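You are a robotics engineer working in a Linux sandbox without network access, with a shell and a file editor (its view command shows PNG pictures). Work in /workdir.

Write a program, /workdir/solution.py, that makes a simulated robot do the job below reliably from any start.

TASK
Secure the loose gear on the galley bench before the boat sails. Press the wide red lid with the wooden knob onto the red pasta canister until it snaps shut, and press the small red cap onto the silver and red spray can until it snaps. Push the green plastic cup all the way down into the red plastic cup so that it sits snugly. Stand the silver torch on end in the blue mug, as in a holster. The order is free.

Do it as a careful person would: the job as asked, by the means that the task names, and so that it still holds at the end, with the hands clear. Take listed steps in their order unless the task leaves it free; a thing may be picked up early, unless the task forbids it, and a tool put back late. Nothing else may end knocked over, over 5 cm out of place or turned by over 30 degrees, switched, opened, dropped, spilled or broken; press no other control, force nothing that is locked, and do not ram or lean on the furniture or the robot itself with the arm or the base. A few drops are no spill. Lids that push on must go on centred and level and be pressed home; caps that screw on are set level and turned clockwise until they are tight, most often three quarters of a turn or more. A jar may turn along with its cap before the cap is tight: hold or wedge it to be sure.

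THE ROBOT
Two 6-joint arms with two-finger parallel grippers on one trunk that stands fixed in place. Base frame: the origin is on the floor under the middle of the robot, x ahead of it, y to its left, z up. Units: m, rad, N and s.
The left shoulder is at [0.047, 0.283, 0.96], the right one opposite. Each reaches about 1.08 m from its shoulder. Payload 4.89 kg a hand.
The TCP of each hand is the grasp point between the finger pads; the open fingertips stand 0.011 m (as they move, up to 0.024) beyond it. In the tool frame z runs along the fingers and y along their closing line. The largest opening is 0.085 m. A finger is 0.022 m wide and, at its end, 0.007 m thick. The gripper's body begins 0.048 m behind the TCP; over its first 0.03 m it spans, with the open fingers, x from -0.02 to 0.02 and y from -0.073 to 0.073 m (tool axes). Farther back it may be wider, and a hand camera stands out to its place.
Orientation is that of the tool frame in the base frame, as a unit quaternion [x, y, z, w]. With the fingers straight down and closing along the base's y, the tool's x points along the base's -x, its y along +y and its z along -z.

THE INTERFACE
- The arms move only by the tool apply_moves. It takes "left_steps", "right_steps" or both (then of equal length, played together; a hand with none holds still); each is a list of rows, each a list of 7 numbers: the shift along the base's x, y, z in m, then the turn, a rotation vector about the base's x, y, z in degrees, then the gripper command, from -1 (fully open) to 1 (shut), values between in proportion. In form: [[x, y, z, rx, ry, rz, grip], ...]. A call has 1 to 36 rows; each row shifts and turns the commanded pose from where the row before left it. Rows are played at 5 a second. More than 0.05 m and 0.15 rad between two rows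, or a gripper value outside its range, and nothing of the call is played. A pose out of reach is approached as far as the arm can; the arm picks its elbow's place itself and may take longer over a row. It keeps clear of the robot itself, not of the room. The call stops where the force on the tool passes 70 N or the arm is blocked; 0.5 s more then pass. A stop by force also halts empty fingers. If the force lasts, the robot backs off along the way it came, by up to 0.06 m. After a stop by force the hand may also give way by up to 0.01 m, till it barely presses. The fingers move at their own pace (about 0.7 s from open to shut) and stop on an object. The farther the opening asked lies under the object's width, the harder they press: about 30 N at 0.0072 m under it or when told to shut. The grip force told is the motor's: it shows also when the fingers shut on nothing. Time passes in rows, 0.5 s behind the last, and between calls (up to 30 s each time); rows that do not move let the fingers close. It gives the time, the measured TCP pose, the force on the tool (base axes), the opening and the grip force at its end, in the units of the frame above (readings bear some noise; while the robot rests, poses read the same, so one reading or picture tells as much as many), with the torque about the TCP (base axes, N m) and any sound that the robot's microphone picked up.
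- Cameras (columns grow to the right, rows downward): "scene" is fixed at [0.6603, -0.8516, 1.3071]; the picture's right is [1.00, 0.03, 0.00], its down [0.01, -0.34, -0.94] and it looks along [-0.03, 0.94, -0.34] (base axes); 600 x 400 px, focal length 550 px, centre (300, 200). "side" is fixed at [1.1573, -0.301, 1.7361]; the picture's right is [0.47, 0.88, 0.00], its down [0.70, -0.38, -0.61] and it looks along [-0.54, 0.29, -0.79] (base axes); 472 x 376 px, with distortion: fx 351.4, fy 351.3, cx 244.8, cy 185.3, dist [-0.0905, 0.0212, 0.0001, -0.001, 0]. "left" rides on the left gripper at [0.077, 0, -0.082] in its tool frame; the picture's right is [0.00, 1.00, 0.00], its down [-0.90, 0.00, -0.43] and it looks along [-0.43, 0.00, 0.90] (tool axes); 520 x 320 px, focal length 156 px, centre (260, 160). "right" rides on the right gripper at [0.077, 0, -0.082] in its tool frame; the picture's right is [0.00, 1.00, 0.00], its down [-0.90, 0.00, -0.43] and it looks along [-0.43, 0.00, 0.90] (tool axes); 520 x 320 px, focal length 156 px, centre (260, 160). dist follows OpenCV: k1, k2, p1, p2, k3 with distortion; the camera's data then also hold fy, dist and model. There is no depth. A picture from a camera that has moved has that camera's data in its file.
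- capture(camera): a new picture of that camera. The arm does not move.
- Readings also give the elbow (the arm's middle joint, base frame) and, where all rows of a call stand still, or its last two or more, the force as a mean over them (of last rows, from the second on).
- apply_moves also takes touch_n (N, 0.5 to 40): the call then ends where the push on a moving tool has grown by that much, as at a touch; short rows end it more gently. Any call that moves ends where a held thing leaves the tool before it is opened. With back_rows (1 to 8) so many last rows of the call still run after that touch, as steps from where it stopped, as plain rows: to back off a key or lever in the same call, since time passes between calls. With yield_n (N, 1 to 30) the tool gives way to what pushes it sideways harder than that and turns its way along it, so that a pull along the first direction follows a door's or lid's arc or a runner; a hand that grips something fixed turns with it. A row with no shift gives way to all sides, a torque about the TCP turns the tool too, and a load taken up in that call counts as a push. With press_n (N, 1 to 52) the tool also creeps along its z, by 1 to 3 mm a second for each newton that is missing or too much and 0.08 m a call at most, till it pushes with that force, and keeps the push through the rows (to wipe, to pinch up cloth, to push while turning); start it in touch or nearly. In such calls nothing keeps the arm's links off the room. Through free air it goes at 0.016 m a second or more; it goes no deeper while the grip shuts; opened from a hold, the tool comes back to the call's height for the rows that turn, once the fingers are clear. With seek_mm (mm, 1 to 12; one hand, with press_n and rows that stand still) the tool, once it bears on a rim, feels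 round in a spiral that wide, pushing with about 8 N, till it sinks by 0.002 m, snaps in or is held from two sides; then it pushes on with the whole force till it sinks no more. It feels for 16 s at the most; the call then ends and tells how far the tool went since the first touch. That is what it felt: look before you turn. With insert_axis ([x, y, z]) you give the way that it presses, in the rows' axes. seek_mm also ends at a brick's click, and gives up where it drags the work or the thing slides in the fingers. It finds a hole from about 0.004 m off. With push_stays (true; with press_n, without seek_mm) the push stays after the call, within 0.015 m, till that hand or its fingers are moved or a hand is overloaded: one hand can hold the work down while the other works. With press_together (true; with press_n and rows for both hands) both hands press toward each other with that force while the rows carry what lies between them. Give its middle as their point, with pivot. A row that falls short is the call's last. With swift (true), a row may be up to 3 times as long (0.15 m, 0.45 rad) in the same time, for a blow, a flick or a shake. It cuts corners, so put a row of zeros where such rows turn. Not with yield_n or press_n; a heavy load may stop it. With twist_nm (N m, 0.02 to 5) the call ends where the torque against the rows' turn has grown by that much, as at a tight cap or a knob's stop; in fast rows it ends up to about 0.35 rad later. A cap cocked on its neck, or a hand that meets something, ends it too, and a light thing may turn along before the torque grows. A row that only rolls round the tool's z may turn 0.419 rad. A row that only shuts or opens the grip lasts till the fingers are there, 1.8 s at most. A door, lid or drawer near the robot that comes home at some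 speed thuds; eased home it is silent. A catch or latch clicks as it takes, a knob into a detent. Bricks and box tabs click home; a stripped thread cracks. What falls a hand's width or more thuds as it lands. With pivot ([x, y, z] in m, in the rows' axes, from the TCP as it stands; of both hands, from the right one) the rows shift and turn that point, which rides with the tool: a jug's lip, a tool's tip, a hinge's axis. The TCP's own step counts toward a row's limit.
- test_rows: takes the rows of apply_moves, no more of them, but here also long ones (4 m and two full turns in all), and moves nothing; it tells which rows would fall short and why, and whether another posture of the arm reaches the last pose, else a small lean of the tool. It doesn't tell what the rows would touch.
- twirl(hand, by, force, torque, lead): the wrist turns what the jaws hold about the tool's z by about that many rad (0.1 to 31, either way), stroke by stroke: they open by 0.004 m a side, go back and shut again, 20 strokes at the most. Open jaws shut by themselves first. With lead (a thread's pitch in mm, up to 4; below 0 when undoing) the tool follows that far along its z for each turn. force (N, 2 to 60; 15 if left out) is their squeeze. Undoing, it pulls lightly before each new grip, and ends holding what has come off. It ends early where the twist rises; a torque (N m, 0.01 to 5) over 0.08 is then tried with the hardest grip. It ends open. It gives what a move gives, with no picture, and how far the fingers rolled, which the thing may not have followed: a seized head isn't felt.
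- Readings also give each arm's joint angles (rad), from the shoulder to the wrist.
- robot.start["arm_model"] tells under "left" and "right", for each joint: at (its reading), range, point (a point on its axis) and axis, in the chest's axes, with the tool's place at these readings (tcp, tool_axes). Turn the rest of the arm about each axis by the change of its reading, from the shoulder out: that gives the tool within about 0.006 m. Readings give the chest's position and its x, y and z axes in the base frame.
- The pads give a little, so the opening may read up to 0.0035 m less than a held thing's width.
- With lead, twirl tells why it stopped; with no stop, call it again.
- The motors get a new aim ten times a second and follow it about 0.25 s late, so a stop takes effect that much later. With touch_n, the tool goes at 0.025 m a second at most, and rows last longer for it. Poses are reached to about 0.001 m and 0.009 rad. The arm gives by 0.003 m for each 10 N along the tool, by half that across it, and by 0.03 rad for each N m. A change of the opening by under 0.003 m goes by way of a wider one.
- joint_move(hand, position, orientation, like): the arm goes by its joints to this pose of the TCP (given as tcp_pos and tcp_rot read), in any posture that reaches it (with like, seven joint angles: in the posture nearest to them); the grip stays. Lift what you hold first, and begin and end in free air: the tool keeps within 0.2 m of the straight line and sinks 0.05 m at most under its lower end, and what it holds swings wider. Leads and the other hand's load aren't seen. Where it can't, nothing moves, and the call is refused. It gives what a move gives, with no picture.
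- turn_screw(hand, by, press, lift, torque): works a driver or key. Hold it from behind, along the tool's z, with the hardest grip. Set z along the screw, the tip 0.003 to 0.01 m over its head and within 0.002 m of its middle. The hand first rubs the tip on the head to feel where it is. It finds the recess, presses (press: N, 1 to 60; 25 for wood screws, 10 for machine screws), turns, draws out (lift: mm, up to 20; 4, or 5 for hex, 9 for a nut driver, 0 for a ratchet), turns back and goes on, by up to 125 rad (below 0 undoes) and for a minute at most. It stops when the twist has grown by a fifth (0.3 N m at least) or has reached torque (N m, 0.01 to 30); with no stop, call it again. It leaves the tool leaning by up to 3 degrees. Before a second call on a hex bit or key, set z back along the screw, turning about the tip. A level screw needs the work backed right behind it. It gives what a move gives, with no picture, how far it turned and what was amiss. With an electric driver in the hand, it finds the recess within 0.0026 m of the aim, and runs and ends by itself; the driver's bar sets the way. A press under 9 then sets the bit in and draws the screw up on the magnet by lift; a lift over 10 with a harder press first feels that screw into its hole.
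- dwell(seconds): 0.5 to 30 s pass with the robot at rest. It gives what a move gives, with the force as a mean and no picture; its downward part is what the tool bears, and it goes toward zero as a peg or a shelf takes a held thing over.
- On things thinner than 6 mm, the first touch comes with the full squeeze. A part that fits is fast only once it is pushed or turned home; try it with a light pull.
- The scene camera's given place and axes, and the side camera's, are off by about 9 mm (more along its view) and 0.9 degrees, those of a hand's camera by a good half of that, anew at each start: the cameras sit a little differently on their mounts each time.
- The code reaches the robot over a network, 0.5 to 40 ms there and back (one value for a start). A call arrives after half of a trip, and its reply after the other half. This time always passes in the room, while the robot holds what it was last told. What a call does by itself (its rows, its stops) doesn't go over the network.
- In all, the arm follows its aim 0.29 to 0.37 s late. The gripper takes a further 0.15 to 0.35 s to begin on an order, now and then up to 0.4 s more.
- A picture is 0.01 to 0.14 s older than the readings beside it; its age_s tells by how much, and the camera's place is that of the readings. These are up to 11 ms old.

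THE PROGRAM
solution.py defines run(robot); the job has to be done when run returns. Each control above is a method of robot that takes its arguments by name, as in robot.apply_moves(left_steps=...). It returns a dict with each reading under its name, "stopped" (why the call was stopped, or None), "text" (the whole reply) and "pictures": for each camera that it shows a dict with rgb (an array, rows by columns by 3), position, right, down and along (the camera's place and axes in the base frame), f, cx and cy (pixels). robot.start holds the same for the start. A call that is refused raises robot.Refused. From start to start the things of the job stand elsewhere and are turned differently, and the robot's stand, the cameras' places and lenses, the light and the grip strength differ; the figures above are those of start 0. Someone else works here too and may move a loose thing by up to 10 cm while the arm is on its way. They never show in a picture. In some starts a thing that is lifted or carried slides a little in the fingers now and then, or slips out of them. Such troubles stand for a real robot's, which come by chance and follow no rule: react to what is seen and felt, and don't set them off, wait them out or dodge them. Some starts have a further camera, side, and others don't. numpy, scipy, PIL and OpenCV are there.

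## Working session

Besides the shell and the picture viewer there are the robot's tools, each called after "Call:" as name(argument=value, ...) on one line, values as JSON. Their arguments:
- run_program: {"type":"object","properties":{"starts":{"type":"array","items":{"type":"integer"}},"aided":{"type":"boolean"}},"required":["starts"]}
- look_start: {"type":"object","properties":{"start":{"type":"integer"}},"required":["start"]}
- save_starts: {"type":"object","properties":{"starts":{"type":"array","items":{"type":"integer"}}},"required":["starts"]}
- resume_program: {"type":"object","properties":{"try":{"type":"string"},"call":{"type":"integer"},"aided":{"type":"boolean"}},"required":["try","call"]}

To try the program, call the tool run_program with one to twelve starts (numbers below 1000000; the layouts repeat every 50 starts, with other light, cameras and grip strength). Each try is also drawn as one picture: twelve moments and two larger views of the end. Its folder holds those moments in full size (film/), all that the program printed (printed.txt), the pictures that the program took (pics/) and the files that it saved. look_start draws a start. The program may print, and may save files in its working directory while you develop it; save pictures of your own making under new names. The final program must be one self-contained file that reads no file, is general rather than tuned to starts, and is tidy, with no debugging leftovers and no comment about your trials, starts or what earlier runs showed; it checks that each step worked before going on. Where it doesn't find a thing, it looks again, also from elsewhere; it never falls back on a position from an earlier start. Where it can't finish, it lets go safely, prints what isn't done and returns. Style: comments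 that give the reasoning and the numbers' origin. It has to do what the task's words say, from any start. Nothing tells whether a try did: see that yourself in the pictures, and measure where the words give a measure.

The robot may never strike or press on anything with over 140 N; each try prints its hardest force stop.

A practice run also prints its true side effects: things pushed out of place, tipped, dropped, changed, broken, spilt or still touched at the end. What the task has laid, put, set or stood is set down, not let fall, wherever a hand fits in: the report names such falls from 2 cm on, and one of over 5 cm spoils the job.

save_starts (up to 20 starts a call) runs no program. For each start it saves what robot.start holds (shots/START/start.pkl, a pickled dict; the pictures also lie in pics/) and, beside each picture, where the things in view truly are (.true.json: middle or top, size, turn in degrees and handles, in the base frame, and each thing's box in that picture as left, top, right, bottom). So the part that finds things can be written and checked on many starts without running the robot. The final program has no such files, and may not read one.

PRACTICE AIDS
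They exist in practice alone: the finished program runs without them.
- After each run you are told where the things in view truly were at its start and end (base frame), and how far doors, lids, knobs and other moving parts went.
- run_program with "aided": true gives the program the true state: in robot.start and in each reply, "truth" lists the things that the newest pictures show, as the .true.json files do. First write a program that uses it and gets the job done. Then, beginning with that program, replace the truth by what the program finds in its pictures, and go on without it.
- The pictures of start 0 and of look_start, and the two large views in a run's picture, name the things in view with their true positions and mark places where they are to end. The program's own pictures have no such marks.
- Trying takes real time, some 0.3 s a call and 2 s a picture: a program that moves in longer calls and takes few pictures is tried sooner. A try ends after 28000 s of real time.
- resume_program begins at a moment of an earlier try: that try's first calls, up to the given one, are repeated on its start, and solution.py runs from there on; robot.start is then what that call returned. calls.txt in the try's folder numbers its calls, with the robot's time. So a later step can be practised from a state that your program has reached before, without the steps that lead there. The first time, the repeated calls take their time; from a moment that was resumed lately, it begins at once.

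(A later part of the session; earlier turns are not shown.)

```bash
cd /workdir; sed -n 140,410p src/20_vision.py
```

```text
    Gives the points, their outward pixel directions, how far out the edge lies and how sure it is.
    """
    points, pixels, out = view.shows(thing)
    if not len(points):
        return points, out, np.zeros(0), np.zeros(0)
    step = 0.25
    offsets = np.arange(-reach - 2, reach + 2 + step, step)
    across = (pixels[:, None] + offsets[:, None] * out[:, None]).astype(np.float32)
    tones = cv2.remap(view.tones, across, None, cv2.INTER_CUBIC, borderMode=cv2.BORDER_REPLICATE)
    # Shadows and gloss shift a coloured thing's brightness edge, but not its colour edge.
    weights = [1.0 if thing.kind.colour == "silver" else 0.35, 1.0, 1.0]
    slope = np.linalg.norm(ndimage.gaussian_filter1d(tones, 0.6 / step, axis=1, order=1) * weights, axis=2) / step
    crests = (slope > np.roll(slope, 1, axis=1)) & (slope >= np.roll(slope, -1, axis=1)) & (np.abs(offsets) <= reach)
    merit = crests * slope * np.exp(-0.5 * (offsets / reach) ** 2)
    rows, best = np.arange(len(points)), np.clip(merit.argmax(axis=1), 1, len(offsets) - 2)
    before, top, after = (slope[rows, best + k] for k in (-1, 0, 1))
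    vertex = np.clip(0.5 * (before - after) / np.minimum(before - 2 * top + after, -1e-9), -1, 1)
    return points, out, offsets[best] + step * vertex, ramp(merit[rows, best], 0.01, 0.05)


def fit(things, views, freedom=ON_BENCH, cameras=(), reaches=(5, 3, 2, 2, 2)):
    """Moves the things, and the given cameras on their mounts, till the outlines lie on the edges.

    Gives the things as fitted, each with its support: the share of its outline that then
    has an edge within a pixel, or from close by within the profile's own error of 1.2 mm.
    """
    things = list(things)
    scale = block_diag(*[freedom.T] * len(things), *[np.diag(ON_MOUNT)] * len(cameras))
    gone = np.concatenate([np.zeros(6 * len(things))] + [camera.error / ON_MOUNT for camera in cameras])
    for reach in reaches:
        parts = []
        for view, (k, thing) in product(views, enumerate(things)):
            points, out, miss, sure = edges(view, thing, reach)
            # How the outline moves along its normal, in pixels, as the point moves in space.
            axes, rays = view.axes, points - view.eye
            local = rays @ axes
            push = view.camera.focal / local[:, 2:] * np.c_[out, -dot(out, local[:, :2]) / local[:, 2]] @ axes.T
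            slope = np.zeros((len(points), len(scale)))
            slope[:, 6 * k:6 * k + 6] = np.c_[push, np.cross(points - thing.middle, push)]
            if view.camera in cameras:
                m = 6 * (len(things) + cameras.index(view.camera))
                slope[:, m:m + 6] = -np.c_[push @ axes, np.cross(rays, push) @ axes]
            slack = np.maximum(0.0012 * view.camera.focal / local[:, 2], 1.0)
            parts.append((slope @ scale, miss, sure, slack, np.full(len(miss), k)))
        slope, miss, sure, slack, owner = (np.concatenate(column) for column in zip(*parts))
        step = np.zeros(len(scale))
        for width in reach * np.array([1.0, 0.5, 0.3, 0.25]):      # Cauchy weights, ever narrower
            weighted = slope.T * sure / (1 + ((miss - slope @ step) / width) ** 2)
            step = np.linalg.solve(weighted @ slope + np.eye(len(scale)), weighted @ miss - gone)
        gone += step
        changes = (scale @ step).reshape(-1, 6)
        for k, (thing, change) in enumerate(zip(things, changes)):
            rotation = turn(change[3:])
            things[k] = thing.moved(rotation, thing.middle + change[:3] - rotation @ thing.middle)
        for camera, change in zip(cameras, changes[len(things):]):
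            camera.error += change
    good = sure * (np.abs(miss - slope @ step) < slack)
    return [(thing, good[owner == k].sum() / max(np.sum(owner == k), 30)) for k, thing in enumerate(things)]


# ---------------------------------------------------------------- searching

def likeness(kind, feet, axes, views, slack, masked=True):
    """For each placement, how well the pictures show the kind there, up to 1.

    An edge runs along the outline and, where the thing is painted, its colour lies inside
    and not outside.  slack is how many pixels the outline may be off.
    """
    gap = 0.003 * slack ** 1.5
    total, count = np.zeros((2, len(feet)))
    for view in views:
        near = np.nonzero(view.sees(feet + kind.height / 2 * axes))[0]
        clear = view.clear(view.others(kind) if masked else ())
        which, heights, _, pixels, out = view.trace(kind, feet[near], axes[near], gap, clear)
        doubled = np.c_[out[:, 0] ** 2 - out[:, 1] ** 2, 2 * out[:, 0] * out[:, 1]]
        edge = dot(pick(blur(view.grain, slack / 2), pixels), doubled)
        colour = blur(view.colours[kind.colour], slack / 2)
        contrast = pick(colour, pixels - slack * out) * (1 - pick(colour, pixels + (slack + 1) * out))
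        total += np.bincount(near[which], np.where(heights < kind.painted, contrast * (1 + edge) / 2, edge), len(feet))
        count += np.bincount(near[which], minlength=len(feet))
    return total / (count + 0.1 / gap)      # 0.1 m of outline in doubt: a glimpse can't be sure


def grid(low, high, cell, height):
    xs, ys = np.meshgrid(*(np.arange(a, b, cell) for a, b in zip(low, high)), indexing="ij")
    return np.stack([xs, ys, np.full_like(xs, height)], axis=-1)


def peaks(places, scores, count, apart):
    """The indices of the best scores whose places lie that far apart."""
    best, scores = [], scores.copy()
    while len(best) < count and scores.max(initial=0) > 0:
        best.append(scores.argmax())
        scores[np.linalg.norm(places - places[best[-1]], axis=1) < apart] = 0
    return best


def standing(kind, views, low, high, axis=UP):
    """The likeliest places for a kind to stand between two corners of the bench, best first."""
    places = grid(low, high, 0.016, BENCH + kind.height * (axis[2] < 0)).reshape(-1, 3)
    around = np.array(list(product((-1, 0, 1), (-1, 0, 1), [0])))
    for slack, count, apart, step in ((4, 40, 0.02, 0.008), (3, 20, 0.02, 0.004), (2, 4, 0.04, 0)):
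        scores = likeness(kind, places, np.tile(axis, (len(places), 1)), views, slack)
        feet = places[peaks(places, scores, count, apart)]
        places = (feet[:, None] + step * around).reshape(-1, 3)
    return [Thing(kind, foot, axis) for foot in feet]


def lying(kind, views, low, high):
    """The likeliest ways for a kind to lie between two corners of the bench.

    A lying thing is low, so the pictures agree on it in a plan at the height of its axis.
    There it is a patch of its colour that ends on all sides, unlike the rack or the cloth.
    """
    cell, margin = 0.004, 0.12
    points = grid(np.subtract(low, margin), np.add(high, margin), cell, BENCH + 0.9 * kind.radius)
    total, weight = np.zeros((2, *points.shape[:2]))
    for view in views:
        pixels, rays = view.project(points), points - view.eye
        seen = pick(view.clear(view.others(kind)), pixels) * view.sees(points) / dot(rays, rays)
        total, weight = total + seen * pick(view.colours[kind.colour], pixels), weight + seen
    plan, known = total / np.maximum(weight, 1e-6), (weight > 0).astype(float)

    def mean(window):
        sums, counts = (cv2.filter2D(image, -1, window.astype(float)) for image in (plan, known))
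        return sums / np.maximum(counts, 0.7 * window.sum())

    offsets = grid([-margin] * 2, [margin + cell / 2] * 2, cell, 0)
    yaws, scores = np.radians(np.arange(0, 180, 7.5)), []
    for yaw in yaws:
        along, across = offsets @ level(yaw), offsets @ level(yaw + np.pi / 2)
        beyond, beside = np.abs(along) - kind.height / 2, np.abs(across) - kind.r.mean()
        rim = np.abs(np.maximum(beyond, beside) - 0.02) < 0.01
        sides = [(beside > beyond) & (across > 0), (beside > beyond) & (across < 0), beyond > beside]
        scores.append(mean((beyond < 0) & (beside < 0)) - np.max([mean(rim & side) for side in sides], axis=0))
    inner = np.all((points[..., :2] >= low) & (points[..., :2] <= high), axis=-1)
    places, yaws, scores = points[inner], yaws[np.argmax(scores, axis=0)][inner], np.max(scores, axis=0)[inner]
    # Shadows blur the patch, so the outline has the last word on its place and on which end is which.
    steps, found = np.arange(-2, 3), []
    for i in peaks(places, scores, 4, 0.06):
        shifts = [0.008 * a * level(yaws[i]) + 0.004 * b * level(yaws[i] + np.pi / 2) for a, b in product(steps, steps)]
        found += likeliest([laid(kind, places[i] + shift, yaws[i] + 0.1 * swing + flip)
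                            for shift, swing, flip in product(shifts, steps, (0, np.pi))], views)[:2]
    return found


def likeliest(poses, views):
    """Of many poses of one thing, a few unlike ones that the pictures show best."""
    kind, feet, axes = poses[0].kind, np.array([p.foot for p in poses]), np.array([p.axis for p in poses])
    scores = likeness(kind, feet, axes, views, 3, masked=False)
    return [poses[i] for i in peaks(np.c_[feet, feet + kind.height * axes], scores, 4, 0.012)]


def perched(kind, target, seat, views):
    """The likeliest ways for a kind to sit on its target: home, skewed on the rim, or leaning inside."""
    skews = [(0, 0), (0.008, 0), (0.02, 0), (0, 0.1), (0.008, 0.2), (0.008, -0.2), (0.014, -0.45)]
    poses = [Thing(kind, target.at(height) + away * way, unit(UP + slope * way))
             for height, way, (away, slope) in product(np.arange(seat, target.kind.height + 0.004, 0.007),
                                                       level(np.arange(12) * np.pi / 6), skews)]
    return poses[:1] + likeliest(poses, views)


def covering(thing, views):
    """How much of a painted thing's top shows its colour.  It tells a lid from the bare rim below it."""
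    kind = thing.kind
    ring = thing.at(min(kind.height, kind.painted)) + 0.6 * kind.radius * level(np.arange(12) * np.pi / 6)
    shares = [pick(view.colours[kind.colour], pixels)[pick(view.clear(), pixels) > 0]
              for view in views for pixels in [view.project(ring)]]
    return np.concatenate(shares + [[0.0]]).mean() if kind.painted else 1.0


def best_of(candidates, views, freedom=ON_BENCH, reaches=(5, 3, 2, 2, 2)):
    """Fits each candidate to the pictures; gives the best and how sure it is, up to 1."""
    best, sureness = None, 0.0
    for candidate in candidates:
        (thing, support), = fit([candidate], views, freedom, reaches=reaches)
        look = likeness(thing.kind, thing.foot[None], thing.axis[None], views, 2, masked=False)[0]
        if support * look > sureness ** 2:
            best, sureness = thing, np.sqrt(support * look)
    return best, sureness


def refit(thing, rivals, views, freedom=ON_BENCH):
    """Fits a thing where it is thought to be, unless it fits ill there and clearly better in a rival pose."""
    (seen, support), = fit([thing], views, freedom)
    if support > 0.9:
        return seen, support
    seen, sure = best_of([thing], views, freedom)
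    other, surer = best_of(likeliest(rivals, views), views, freedom)
    return (other, surer) if surer > sure + 0.08 else (seen or thing, sure)


def checks(views, floor):
    """The dish cloth's blue checks on a plan of the bench with cells of 3 mm, and where that plan is seen."""
    seen = np.array([pick(view.clear(view.things), view.project(floor)) * view.sees(floor) for view in views])
    blue = np.array([pick(view.colours["blue"], view.project(floor)) for view in views])
    plan = (seen * blue).sum(axis=0) / np.maximum(seen.sum(axis=0), 1)
    return ndimage.white_tophat(plan, 7), seen.any(axis=0)          # what is wider than 21 mm is no check


def cloth_place(views, low, high):
    """The middle of the largest checked patch between two corners of the bench, or None."""
    floor = grid(low, high, 0.003, BENCH)
    patches, count = ndimage.label(blur(checks(views, floor)[0], 4) > 0.05)
    largest = patches == 1 + np.bincount(patches.ravel(), minlength=2)[1:].argmax()
    if largest.sum() < 900:           # a seventh of the cloth, which is 0.24 m square
        return None
    hull = cv2.moments(cv2.convexHull(floor[largest][:, :2].astype(np.float32)))    # things may stand on it
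    return np.array([hull["m10"] / hull["m00"], hull["m01"] / hull["m00"], BENCH])


def cloth_stayed(place, before, after):
    """Whether the checks round a place are the same in earlier and later pictures."""
    floor = grid(place[:2] - 0.09, place[:2] + 0.09, 0.003, BENCH)
    (old, seen), (new, still_seen) = checks(before, floor), checks(after, floor)
    old, new = (blur(plan, 0.7)[seen & still_seen] for plan in (old, new))
    return unit(old) @ unit(new) > 0.9


def cloth_at(view, point):
    """Whether a picture shows the cloth's blue within 0.03 m of a point in the air."""
    around = point + 0.01 * np.array(list(product(range(-3, 4), repeat=3)))
    return pick(view.colours["blue"], view.project(around)).mean() > 0.03


class Clutter:
    """Where things other than the job's may stand on the bench, and how high.

    The bench is free where the pictures show it bare, or agree on a flat pattern like the
    cloth's.  What is dark or hidden counts as clutter too, so it is shunned, not forbidden.
    """

    CELL, LOW, HIGH = 0.004, (0.1, -0.9), (1.3, 0.9)

    def __init__(self, views, things):
        floor = grid(self.LOW, self.HIGH, self.CELL, BENCH)
        seen, bare, patterns = [], [], []
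        for view in views:
            pixels = view.project(floor)
            brightness = pick(view.tones[..., 0], pixels)
            seen.append(pick(view.clear(things), pixels) * view.sees(floor))
            bare.append(seen[-1] * pick(view.bare, pixels))
            patterns.append(seen[-1] * (blur(brightness, 1.0) - blur(brightness, 3.0)))
        votes, everyone = 0, sum(patterns)
        for plain, own in zip(bare, patterns):
            rest = everyone - own
            agreement = blur(own * rest, 3.0) / np.sqrt(blur(own * own, 3.0) * blur(rest * rest, 3.0) + 1e-8)
            votes = votes + (plain | (agreement > 0.75))
        taken = votes <= 0.4 * sum(seen)
        for thing in things:                   # these are known better, and will move
            taken &= thing.distance(floor + 0.01 * UP, with_handle=True) > 0.03
        # The dish rack is the tallest clutter within reach; the bottles stand along the back.
        ahead = floor[..., 0]
        self.heights = ndimage.median_filter(taken, 7) * np.where(ahead < 1.04, 0.12, 0.26)
        # Near the robot there is only the low rail of the bench's edge, and then its own stand.
        self.heights[ahead < 0.6] = 0.01
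        self.heights[ahead < 0.25] = 0.26
        self.heights = ndimage.maximum_filter(self.heights, 7)

    def top(self, points):
        return BENCH + pick(self.heights.T, (points[..., :2] - self.LOW) / self.CELL)
```

```bash
cd /workdir; sed -n '/^class Wall2/,$p' dev/shim.py; echo ------; sed -n '/^def run/,$p' solution.py | tail -40; echo -----; cat /tmp/g.py; cat /tmp/cloth.py; cat sum.py tr.sh show.py dev/sub.py; ls runs | tail -8; cat runs/069*/printed.txt | tail -70
```

```text
class Wall2(Wall):
    def rel(s,tag):
        g=cup_true(s.robot,'left'); print(tag,'cup in tool',((np.array(g[0][0])-s.L.tcp)@s.L.tool*1000).round(),g[0][1],'tcp',s.L.tcp,s.L.opening); return np.array(g[0][0])
    def lift(s,P=(.6,.15,1.33),yaw=-120,pyaw=60):
        L=s.L; s.rel('held')
        for q in (raised(L.pose,.02),raised(L.pose,.08),np.array([.78,.22,1.14,0,0]),np.array([.68,.2,1.25,0,0]),np.array([*P,D(yaw),0])):
            L.move(q); c=s.rel('')
        s.foot=c-.05*UP; s.u=level(D(pyaw)); s.yaw=pyaw; s.v=np.cross(UP,s.u); s.pic('lifted')
    def step(s,out,up):
        R=s.R; d=s.rp(out,up)[:3]-s.cmd; s.cmd=s.cmd+d; n=int(np.linalg.norm(d)/.005)+1
        st=R.send(([[*(d/n),0,0,0]]*n+[[0]*6]*2)[:36]); s.L.reading=R.reading; F=R.read('wrist_force'); o=R.tcp-s.foot
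        print(' to %3d %3d | is %3d %3d | out %4.1f up %4.1f side %4.1f | w %.4f %.4f'%(out*1000,up*1000,-o@s.u*1000,o[2]*1000,F@s.u,-F[2],F@s.v,R.opening,s.L.opening),(st or '')[30:60]); return np.linalg.norm(F)
------
        print(' to %3d %3d | is %3d %3d | out %4.1f up %4.1f side %4.1f | w %.4f %.4f'%(out*1000,up*1000,-o@s.u*1000,o[2]*1000,F@s.u,-F[2],F@s.v,s.R.opening,s.L.opening),(st or '')[30:60]); return st
    def pic(s,tag,cam='left'):
        T=shot(s.robot,cam,tag,(slice(20,320),slice(90,430))); c,g=cloth(T); M=np.array([-s.u,UP,s.v])
        print('   ',tag,'cloth',c and (M@(np.array(c[0])-s.foot)*1000).round(),'cup',g and ((M@(np.array(g[0][0])-s.foot)*1000).round(),g[0][1]))
class Wall(Inside):
    def __init__(s,robot,yaw=0,side=1,h=.05,back=.002,lean=0):
        s.robot=robot=Shim(robot); s.L,s.R=L,R=Arm(robot,'left'),Arm(robot,'right'); L.grip=1.0; s.side=side
        L.push(.04,2.5,.002); L.set_opening(.085); L.move(raised(L.pose,.06))
        g=cup_true(robot,'left'); foot=np.array(g[0][0])-.05*UP; y=level(D(yaw+90))
        def at(h): return np.array([*(foot+h*UP-side*.033*y),D(yaw),D(lean)])
        L.set_opening(.016); L.move(at(.135))
        st=L.follow(L.path([at(h)]),touch_n=3); print('touch',bool(st),(L.tcp-foot)[2])
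        shot(robot,'left','in',(slice(60,320),slice(90,430)))
        if st: L.move(raised(L.pose,back))
        L.set_opening(0); print('h %.4f'%(L.tcp-foot)[2],'w',L.opening,'f',L.read('grasp_force'),L.read('wrist_force'),cup_true(robot,'left'))
        shot(robot,'left','shut',(slice(60,320),slice(90,430)))
        s.h=(L.tcp-foot)[2]
    def lift(s,P=(.6,.15,1.33),yaw=-120,pyaw=60):
        L=s.L; L.move(raised(L.pose,.08),np.array([.78,.22,1.14,0,0]),np.array([.68,.2,1.25,0,0]),np.array([*P,D(yaw),0])); s.foot=np.array(P)-s.h*UP+s.side*.029*level(D(yaw+90)); s.u=level(D(pyaw)); s.yaw=pyaw; s.v=np.cross(UP,s.u); s.pic('lifted')
class Wall2(Wall):
    def rel(s,tag):
        g=cup_true(s.robot,'left'); print(tag,'cup in tool',((np.array(g[0][0])-s.L.tcp)@s.L.tool*1000).round(),g[0][1],'tcp',s.L.tcp,s.L.opening); return np.array(g[0][0])
    def lift(s,P=(.6,.15,1.33),yaw=-120,pyaw=60):
        L=s.L; s.rel('held')
        for q in (raised(L.pose,.02),raised(L.pose,.08),np.array([.78,.22,1.14,0,0]),np.array([.68,.2,1.25,0,0]),np.array([*P,D(yaw),0])):
            L.move(q); c=s.rel('')
        s.foot=c-.05*UP; s.u=level(D(pyaw)); s.yaw=pyaw; s.v=np.cross(UP,s.u); s.pic('lifted')
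    def step(s,out,up):
        R=s.R; d=s.rp(out,up)[:3]-s.cmd; s.cmd=s.cmd+d; n=int(np.linalg.norm(d)/.005)+1
        st=R.send(([[*(d/n),0,0,0]]*n+[[0]*6]*2)[:36]); s.L.reading=R.reading; F=R.read('wrist_force'); o=R.tcp-s.foot
        print(' to %3d %3d | is %3d %3d | out %4.1f up %4.1f side %4.1f | w %.4f %.4f'%(out*1000,up*1000,-o@s.u*1000,o[2]*1000,F@s.u,-F[2],F@s.v,R.opening,s.L.opening),(st or '')[30:60]); return np.linalg.norm(F)
def run(robot):
    P=Wall2(robot,0,-1); P.lift((.58,.15,1.33))
    P.pinch(.14,-.005); P.go(.08,-.08); P.go(.12,-.005); P.go(.25,-.005,4); P.pic('taut'); o=P.R.tcp-P.foot; r=np.hypot(-o@P.u-.052,o[2]); print('r',r)
    up=r*.85; P.go(.052+r*.65,r*.6); P.go(.08,up,10); P.cmd=P.R.tcp
    for k in range(14):
        up+=.012; F=P.step(.08 if up<.2 else .095,up)
        if k%2==1: P.pic('%d'%(up*1000))
        if F>32: break
    P.pic('end','right')
-----
exec(open('/workdir/solution.py').read().split('# ======== ')[0]); exec(open('/workdir/dev/shim.py').read())
def gap(lp,lo,rp,ro):
    c,r=balls_of(_H('left'),lp[None],lo); c2,r2=balls_of(_H('right'),rp[None],ro)
    return (np.linalg.norm(c[0][:,None]-c2[0],axis=-1)-r[:,None]-r2).min()
def marg(h,p):
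    a=posture(h,p[None])[0][0]; return np.minimum(a-JOINT_RANGES[:,0],JOINT_RANGES[:,1]-a).min().round(2),a.round(2)
D=np.radians
import pickle,glob,sys
for d in sorted(glob.glob('runs/*_start*')):
    try: L=pickle.load(open(d+'/log.pkl','rb'))
    except Exception: continue
    if isinstance(L,tuple): L=L[0]
    seen=[]
    for i,e in enumerate(L):
        if not isinstance(e,tuple): break
        for t in e[2].get('truth') or []:
            if t['name']=='dish cloth': seen.append((i,t))
    if seen:
        a,b=seen[0],seen[-1]
        print(d[5:],len(L),a[0],a[1].get('centre'),a[1].get('size'),'->',b[0],b[1].get('centre'),b[1].get('size'))
#!/usr/bin/env python3
# sum.py [run prefix] : one line per try
import glob,sys,re,os
runs=sorted(glob.glob('/workdir/runs/*'))
pre=sys.argv[1] if len(sys.argv)>1 else os.path.basename(runs[-1])[:3]
for d in sorted(glob.glob(f'/workdir/runs/{pre}_*')):
    if not os.path.exists(d+'/trace.txt'): print(d,'no trace'); continue
    out=[]
    for l in open(d+'/trace.txt'):
        w=l.split()
        if len(w)<3: continue
        if w[2]=='TAKE': out.append('| %s:%s'%(w[0],re.search(r'TAKE (.*?) (left|right)',l).group(1).split()[-1]+'/'+re.search(r'(left|right)',l).group(1)[0].upper()))
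        elif w[2] in('SETDOWN','PRESS','HANDOVER','PEEL','LAY'): out.append(w[2])
        elif w[2]=='TIDY': out.append('TIDY'+w[3][0])
        elif w[2]=='move':
            for s in('SEEK','snap','pop','thud'):
                if s in l: out.append(s)
        elif w[2]=='PRINT': out.append('<%s:%s>'%(w[0],re.sub(r'stopped in row \d+ \(\w+ hand\): |; the commanded.*|Beginning again: |the \w+ arm was stopped: ','',l.split('PRINT')[1].strip())[:60].replace('the ','').replace('force on tool changed by as much as was asked','touch')))
        elif w[2]=='inspect' and w[3] in('True','False'): out.append(w[3][0]+re.sub(r'\s+',' ',''.join(l.split(w[3])[1:])).strip().replace('[ ','[').replace(' ]',']'))
        elif w[2]=='cpu': out.append('| %ss cpu %s'%(w[1],w[3]))
        elif 'Traceback' in l: out.append('CRASH')
    print(os.path.basename(d),' '.join(out))
#!/bin/bash
# tr.sh START from to
f=$(ls -d /workdir/runs/*_start$1 | tail -1)/trace.txt; [ -n "$4" ] && f=/workdir/runs/$4_start$1/trace.txt
awk -v a=${2:-0} -v b=${3:-9999} '$1+0>=a && $1+0<=b' $f | sed -E 's/stopped in row ([0-9]+) \((left|right) hand\): the /r\1 /; s/force on the tool ch[^ ]*( [a-z0-9.]+){0,6}/touch/; s/Beginning again: //; s/; the commanded.*//; s/ +/ /g; s/\[ /[/g; s/\. / /g; s/\.\]/]/g; s/canister lid/lid/; s/spray can cap/cap/; s/pasta //' | cut -c1-170
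exec(open('/workdir/dev/ev.py').read())
ims=[]
for a in sys.argv[1:]:
    d,calls=a.split(':'); R=Run(d)
    for c in calls.split(','):
        v=R.view(int(c)); im=draw(v,v.things,1.2); cv2.putText(im,d+':'+c,(5,20),0,.6,(255,255,0),2); ims.append(im)
N=3 if len(ims)>4 else 2
while len(ims)%N and len(ims)>1: ims.append(ims[0]*0)
cv2.imwrite('/workdir/v/c.png',np.vstack([np.hstack(ims[i:i+N]) for i in range(0,len(ims),N)]))
def sub(f,a,b):
    import glob
    f=glob.glob('/workdir/src/%s*'%f)[0] if f[0].isdigit() else '/workdir/'+f
    s=open(f).read(); assert s.count(a)==1,(f,a,s.count(a)); open(f,'w').write(s.replace(a,b))
062_start244
063_start244
064_start244
065_start244
066_start244
067_start244
068_start244
069_start244
touch True 0.0514
h 0.0561 w 0.0054 f 39.5 [-0.7  0.4  8. ] [([0.918, 0.232, 0.912], 4)]
held cup in tool [  1. -30.   5.] 4 tcp [0.918 0.262 0.917] 0.0054
 cup in tool [  0. -30.   6.] 5 tcp [0.917 0.263 0.934] 0.0053
 cup in tool [  0. -29.   6.] 5 tcp [0.917 0.262 0.998] 0.0053
 cup in tool [ -0. -29.   5.] 5 tcp [0.78  0.219 1.139] 0.0053
 cup in tool [ -0. -29.   6.] 4 tcp [0.68 0.2  1.25] 0.0053
 cup in tool [  0. -30.   6.] 5 tcp [0.581 0.15  1.33 ] 0.0053
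    lifted cloth [ -4. -66. -22.] cup (array([ 0., 50.,  0.]), 5)
    before cloth [ -4. -66. -22.] cup (array([ 0., 50.,  0.]), 5)
pinch 0.0013
 to  80 -80 | is  79 -78 | out  0.8 up -0.0 side  0.0 | w 0.0013 0.0053 
 to 120  -5 | is 119  -5 | out  2.8 up  0.1 side -0.2 | w 0.0013 0.0053 
 to 250  -5 | is 131  -5 | out  3.7 up  0.2 side -0.0 | w 0.0013 0.0053  the force on the tool changed
    taut cloth [ 65. -12. -16.] cup (array([ 4., 51.,  0.]), 5)
r 0.07952711830850119
 to 103  47 | is 103  46 | out  2.7 up  4.7 side -0.4 | w 0.0013 0.0053 
 to  80  67 | is  80  67 | out  1.1 up  5.0 side  0.4 | w 0.0013 0.0053 
 to  80  79 | is  79  78 | out  2.2 up  7.0 side -0.7 | w 0.0013 0.0053 
 to  80  91 | is  79  89 | out  3.0 up 11.5 side  0.1 | w 0.0013 0.0053 
    91 cloth [ 53.  42. -17.] cup (array([ 4., 54.,  1.]), 5)
 to  80 103 | is  78 101 | out  4.0 up 11.4 side -1.0 | w 0.0013 0.0053 
 to  80 115 | is  77 110 | out  5.8 up 17.4 side -1.6 | w 0.0013 0.0053 
    115 cloth [ 55.  60. -15.] cup (array([ 4., 57.,  1.]), 6)
 to  80 127 | is  75 119 | out  7.9 up 24.4 side -0.2 | w 0.0013 0.0053 
 to  80 139 | is  78 138 | out  4.6 up  8.4 side -1.4 | w 0.0013 0.0053 
    139 cloth [ 55.  87. -17.] cup (array([ 3., 53.,  1.]), 6)
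 to  80 151 | is  77 147 | out  6.3 up 14.8 side -2.0 | w 0.0013 0.0053 
 to  80 163 | is  76 156 | out  7.6 up 21.5 side -1.2 | w 0.0013 0.0053 
    163 cloth [ 54. 101. -15.] cup (array([ 4., 58.,  1.]), 6)
 to  80 175 | is  75 165 | out  8.0 up 29.5 side  1.8 | w 0.0013 0.0053 
 to  80 187 | is  79 188 | out  2.8 up  3.3 side  0.6 | w 0.0013 0.0053 
    187 cloth [ 59. 140. -10.] cup (array([ 2., 52., -0.]), 5)
 to  80 199 | is  78 198 | out  2.8 up  7.5 side -0.2 | w 0.0013 0.0053 
 to  95 211 | is  95 212 | out -0.5 up  0.4 side -0.7 | w 0.0013 0.0053 
    211 cloth [ 81. 171.  -6.] cup (array([ 2., 50., -0.]), 5)
 to  95 223 | is  94 224 | out  0.6 up  0.2 side  0.2 | w 0.0013 0.0053 
 to  95 235 | is  95 237 | out  0.2 up  1.0 side  0.7 | w 0.0013 0.0053 
    235 cloth [ 84. 196.  -4.] cup (array([ 2., 50., -0.]), 5)
    end cloth [ 84. 196.  -5.] cup (array([ 2., 50., -0.]), 5)
```

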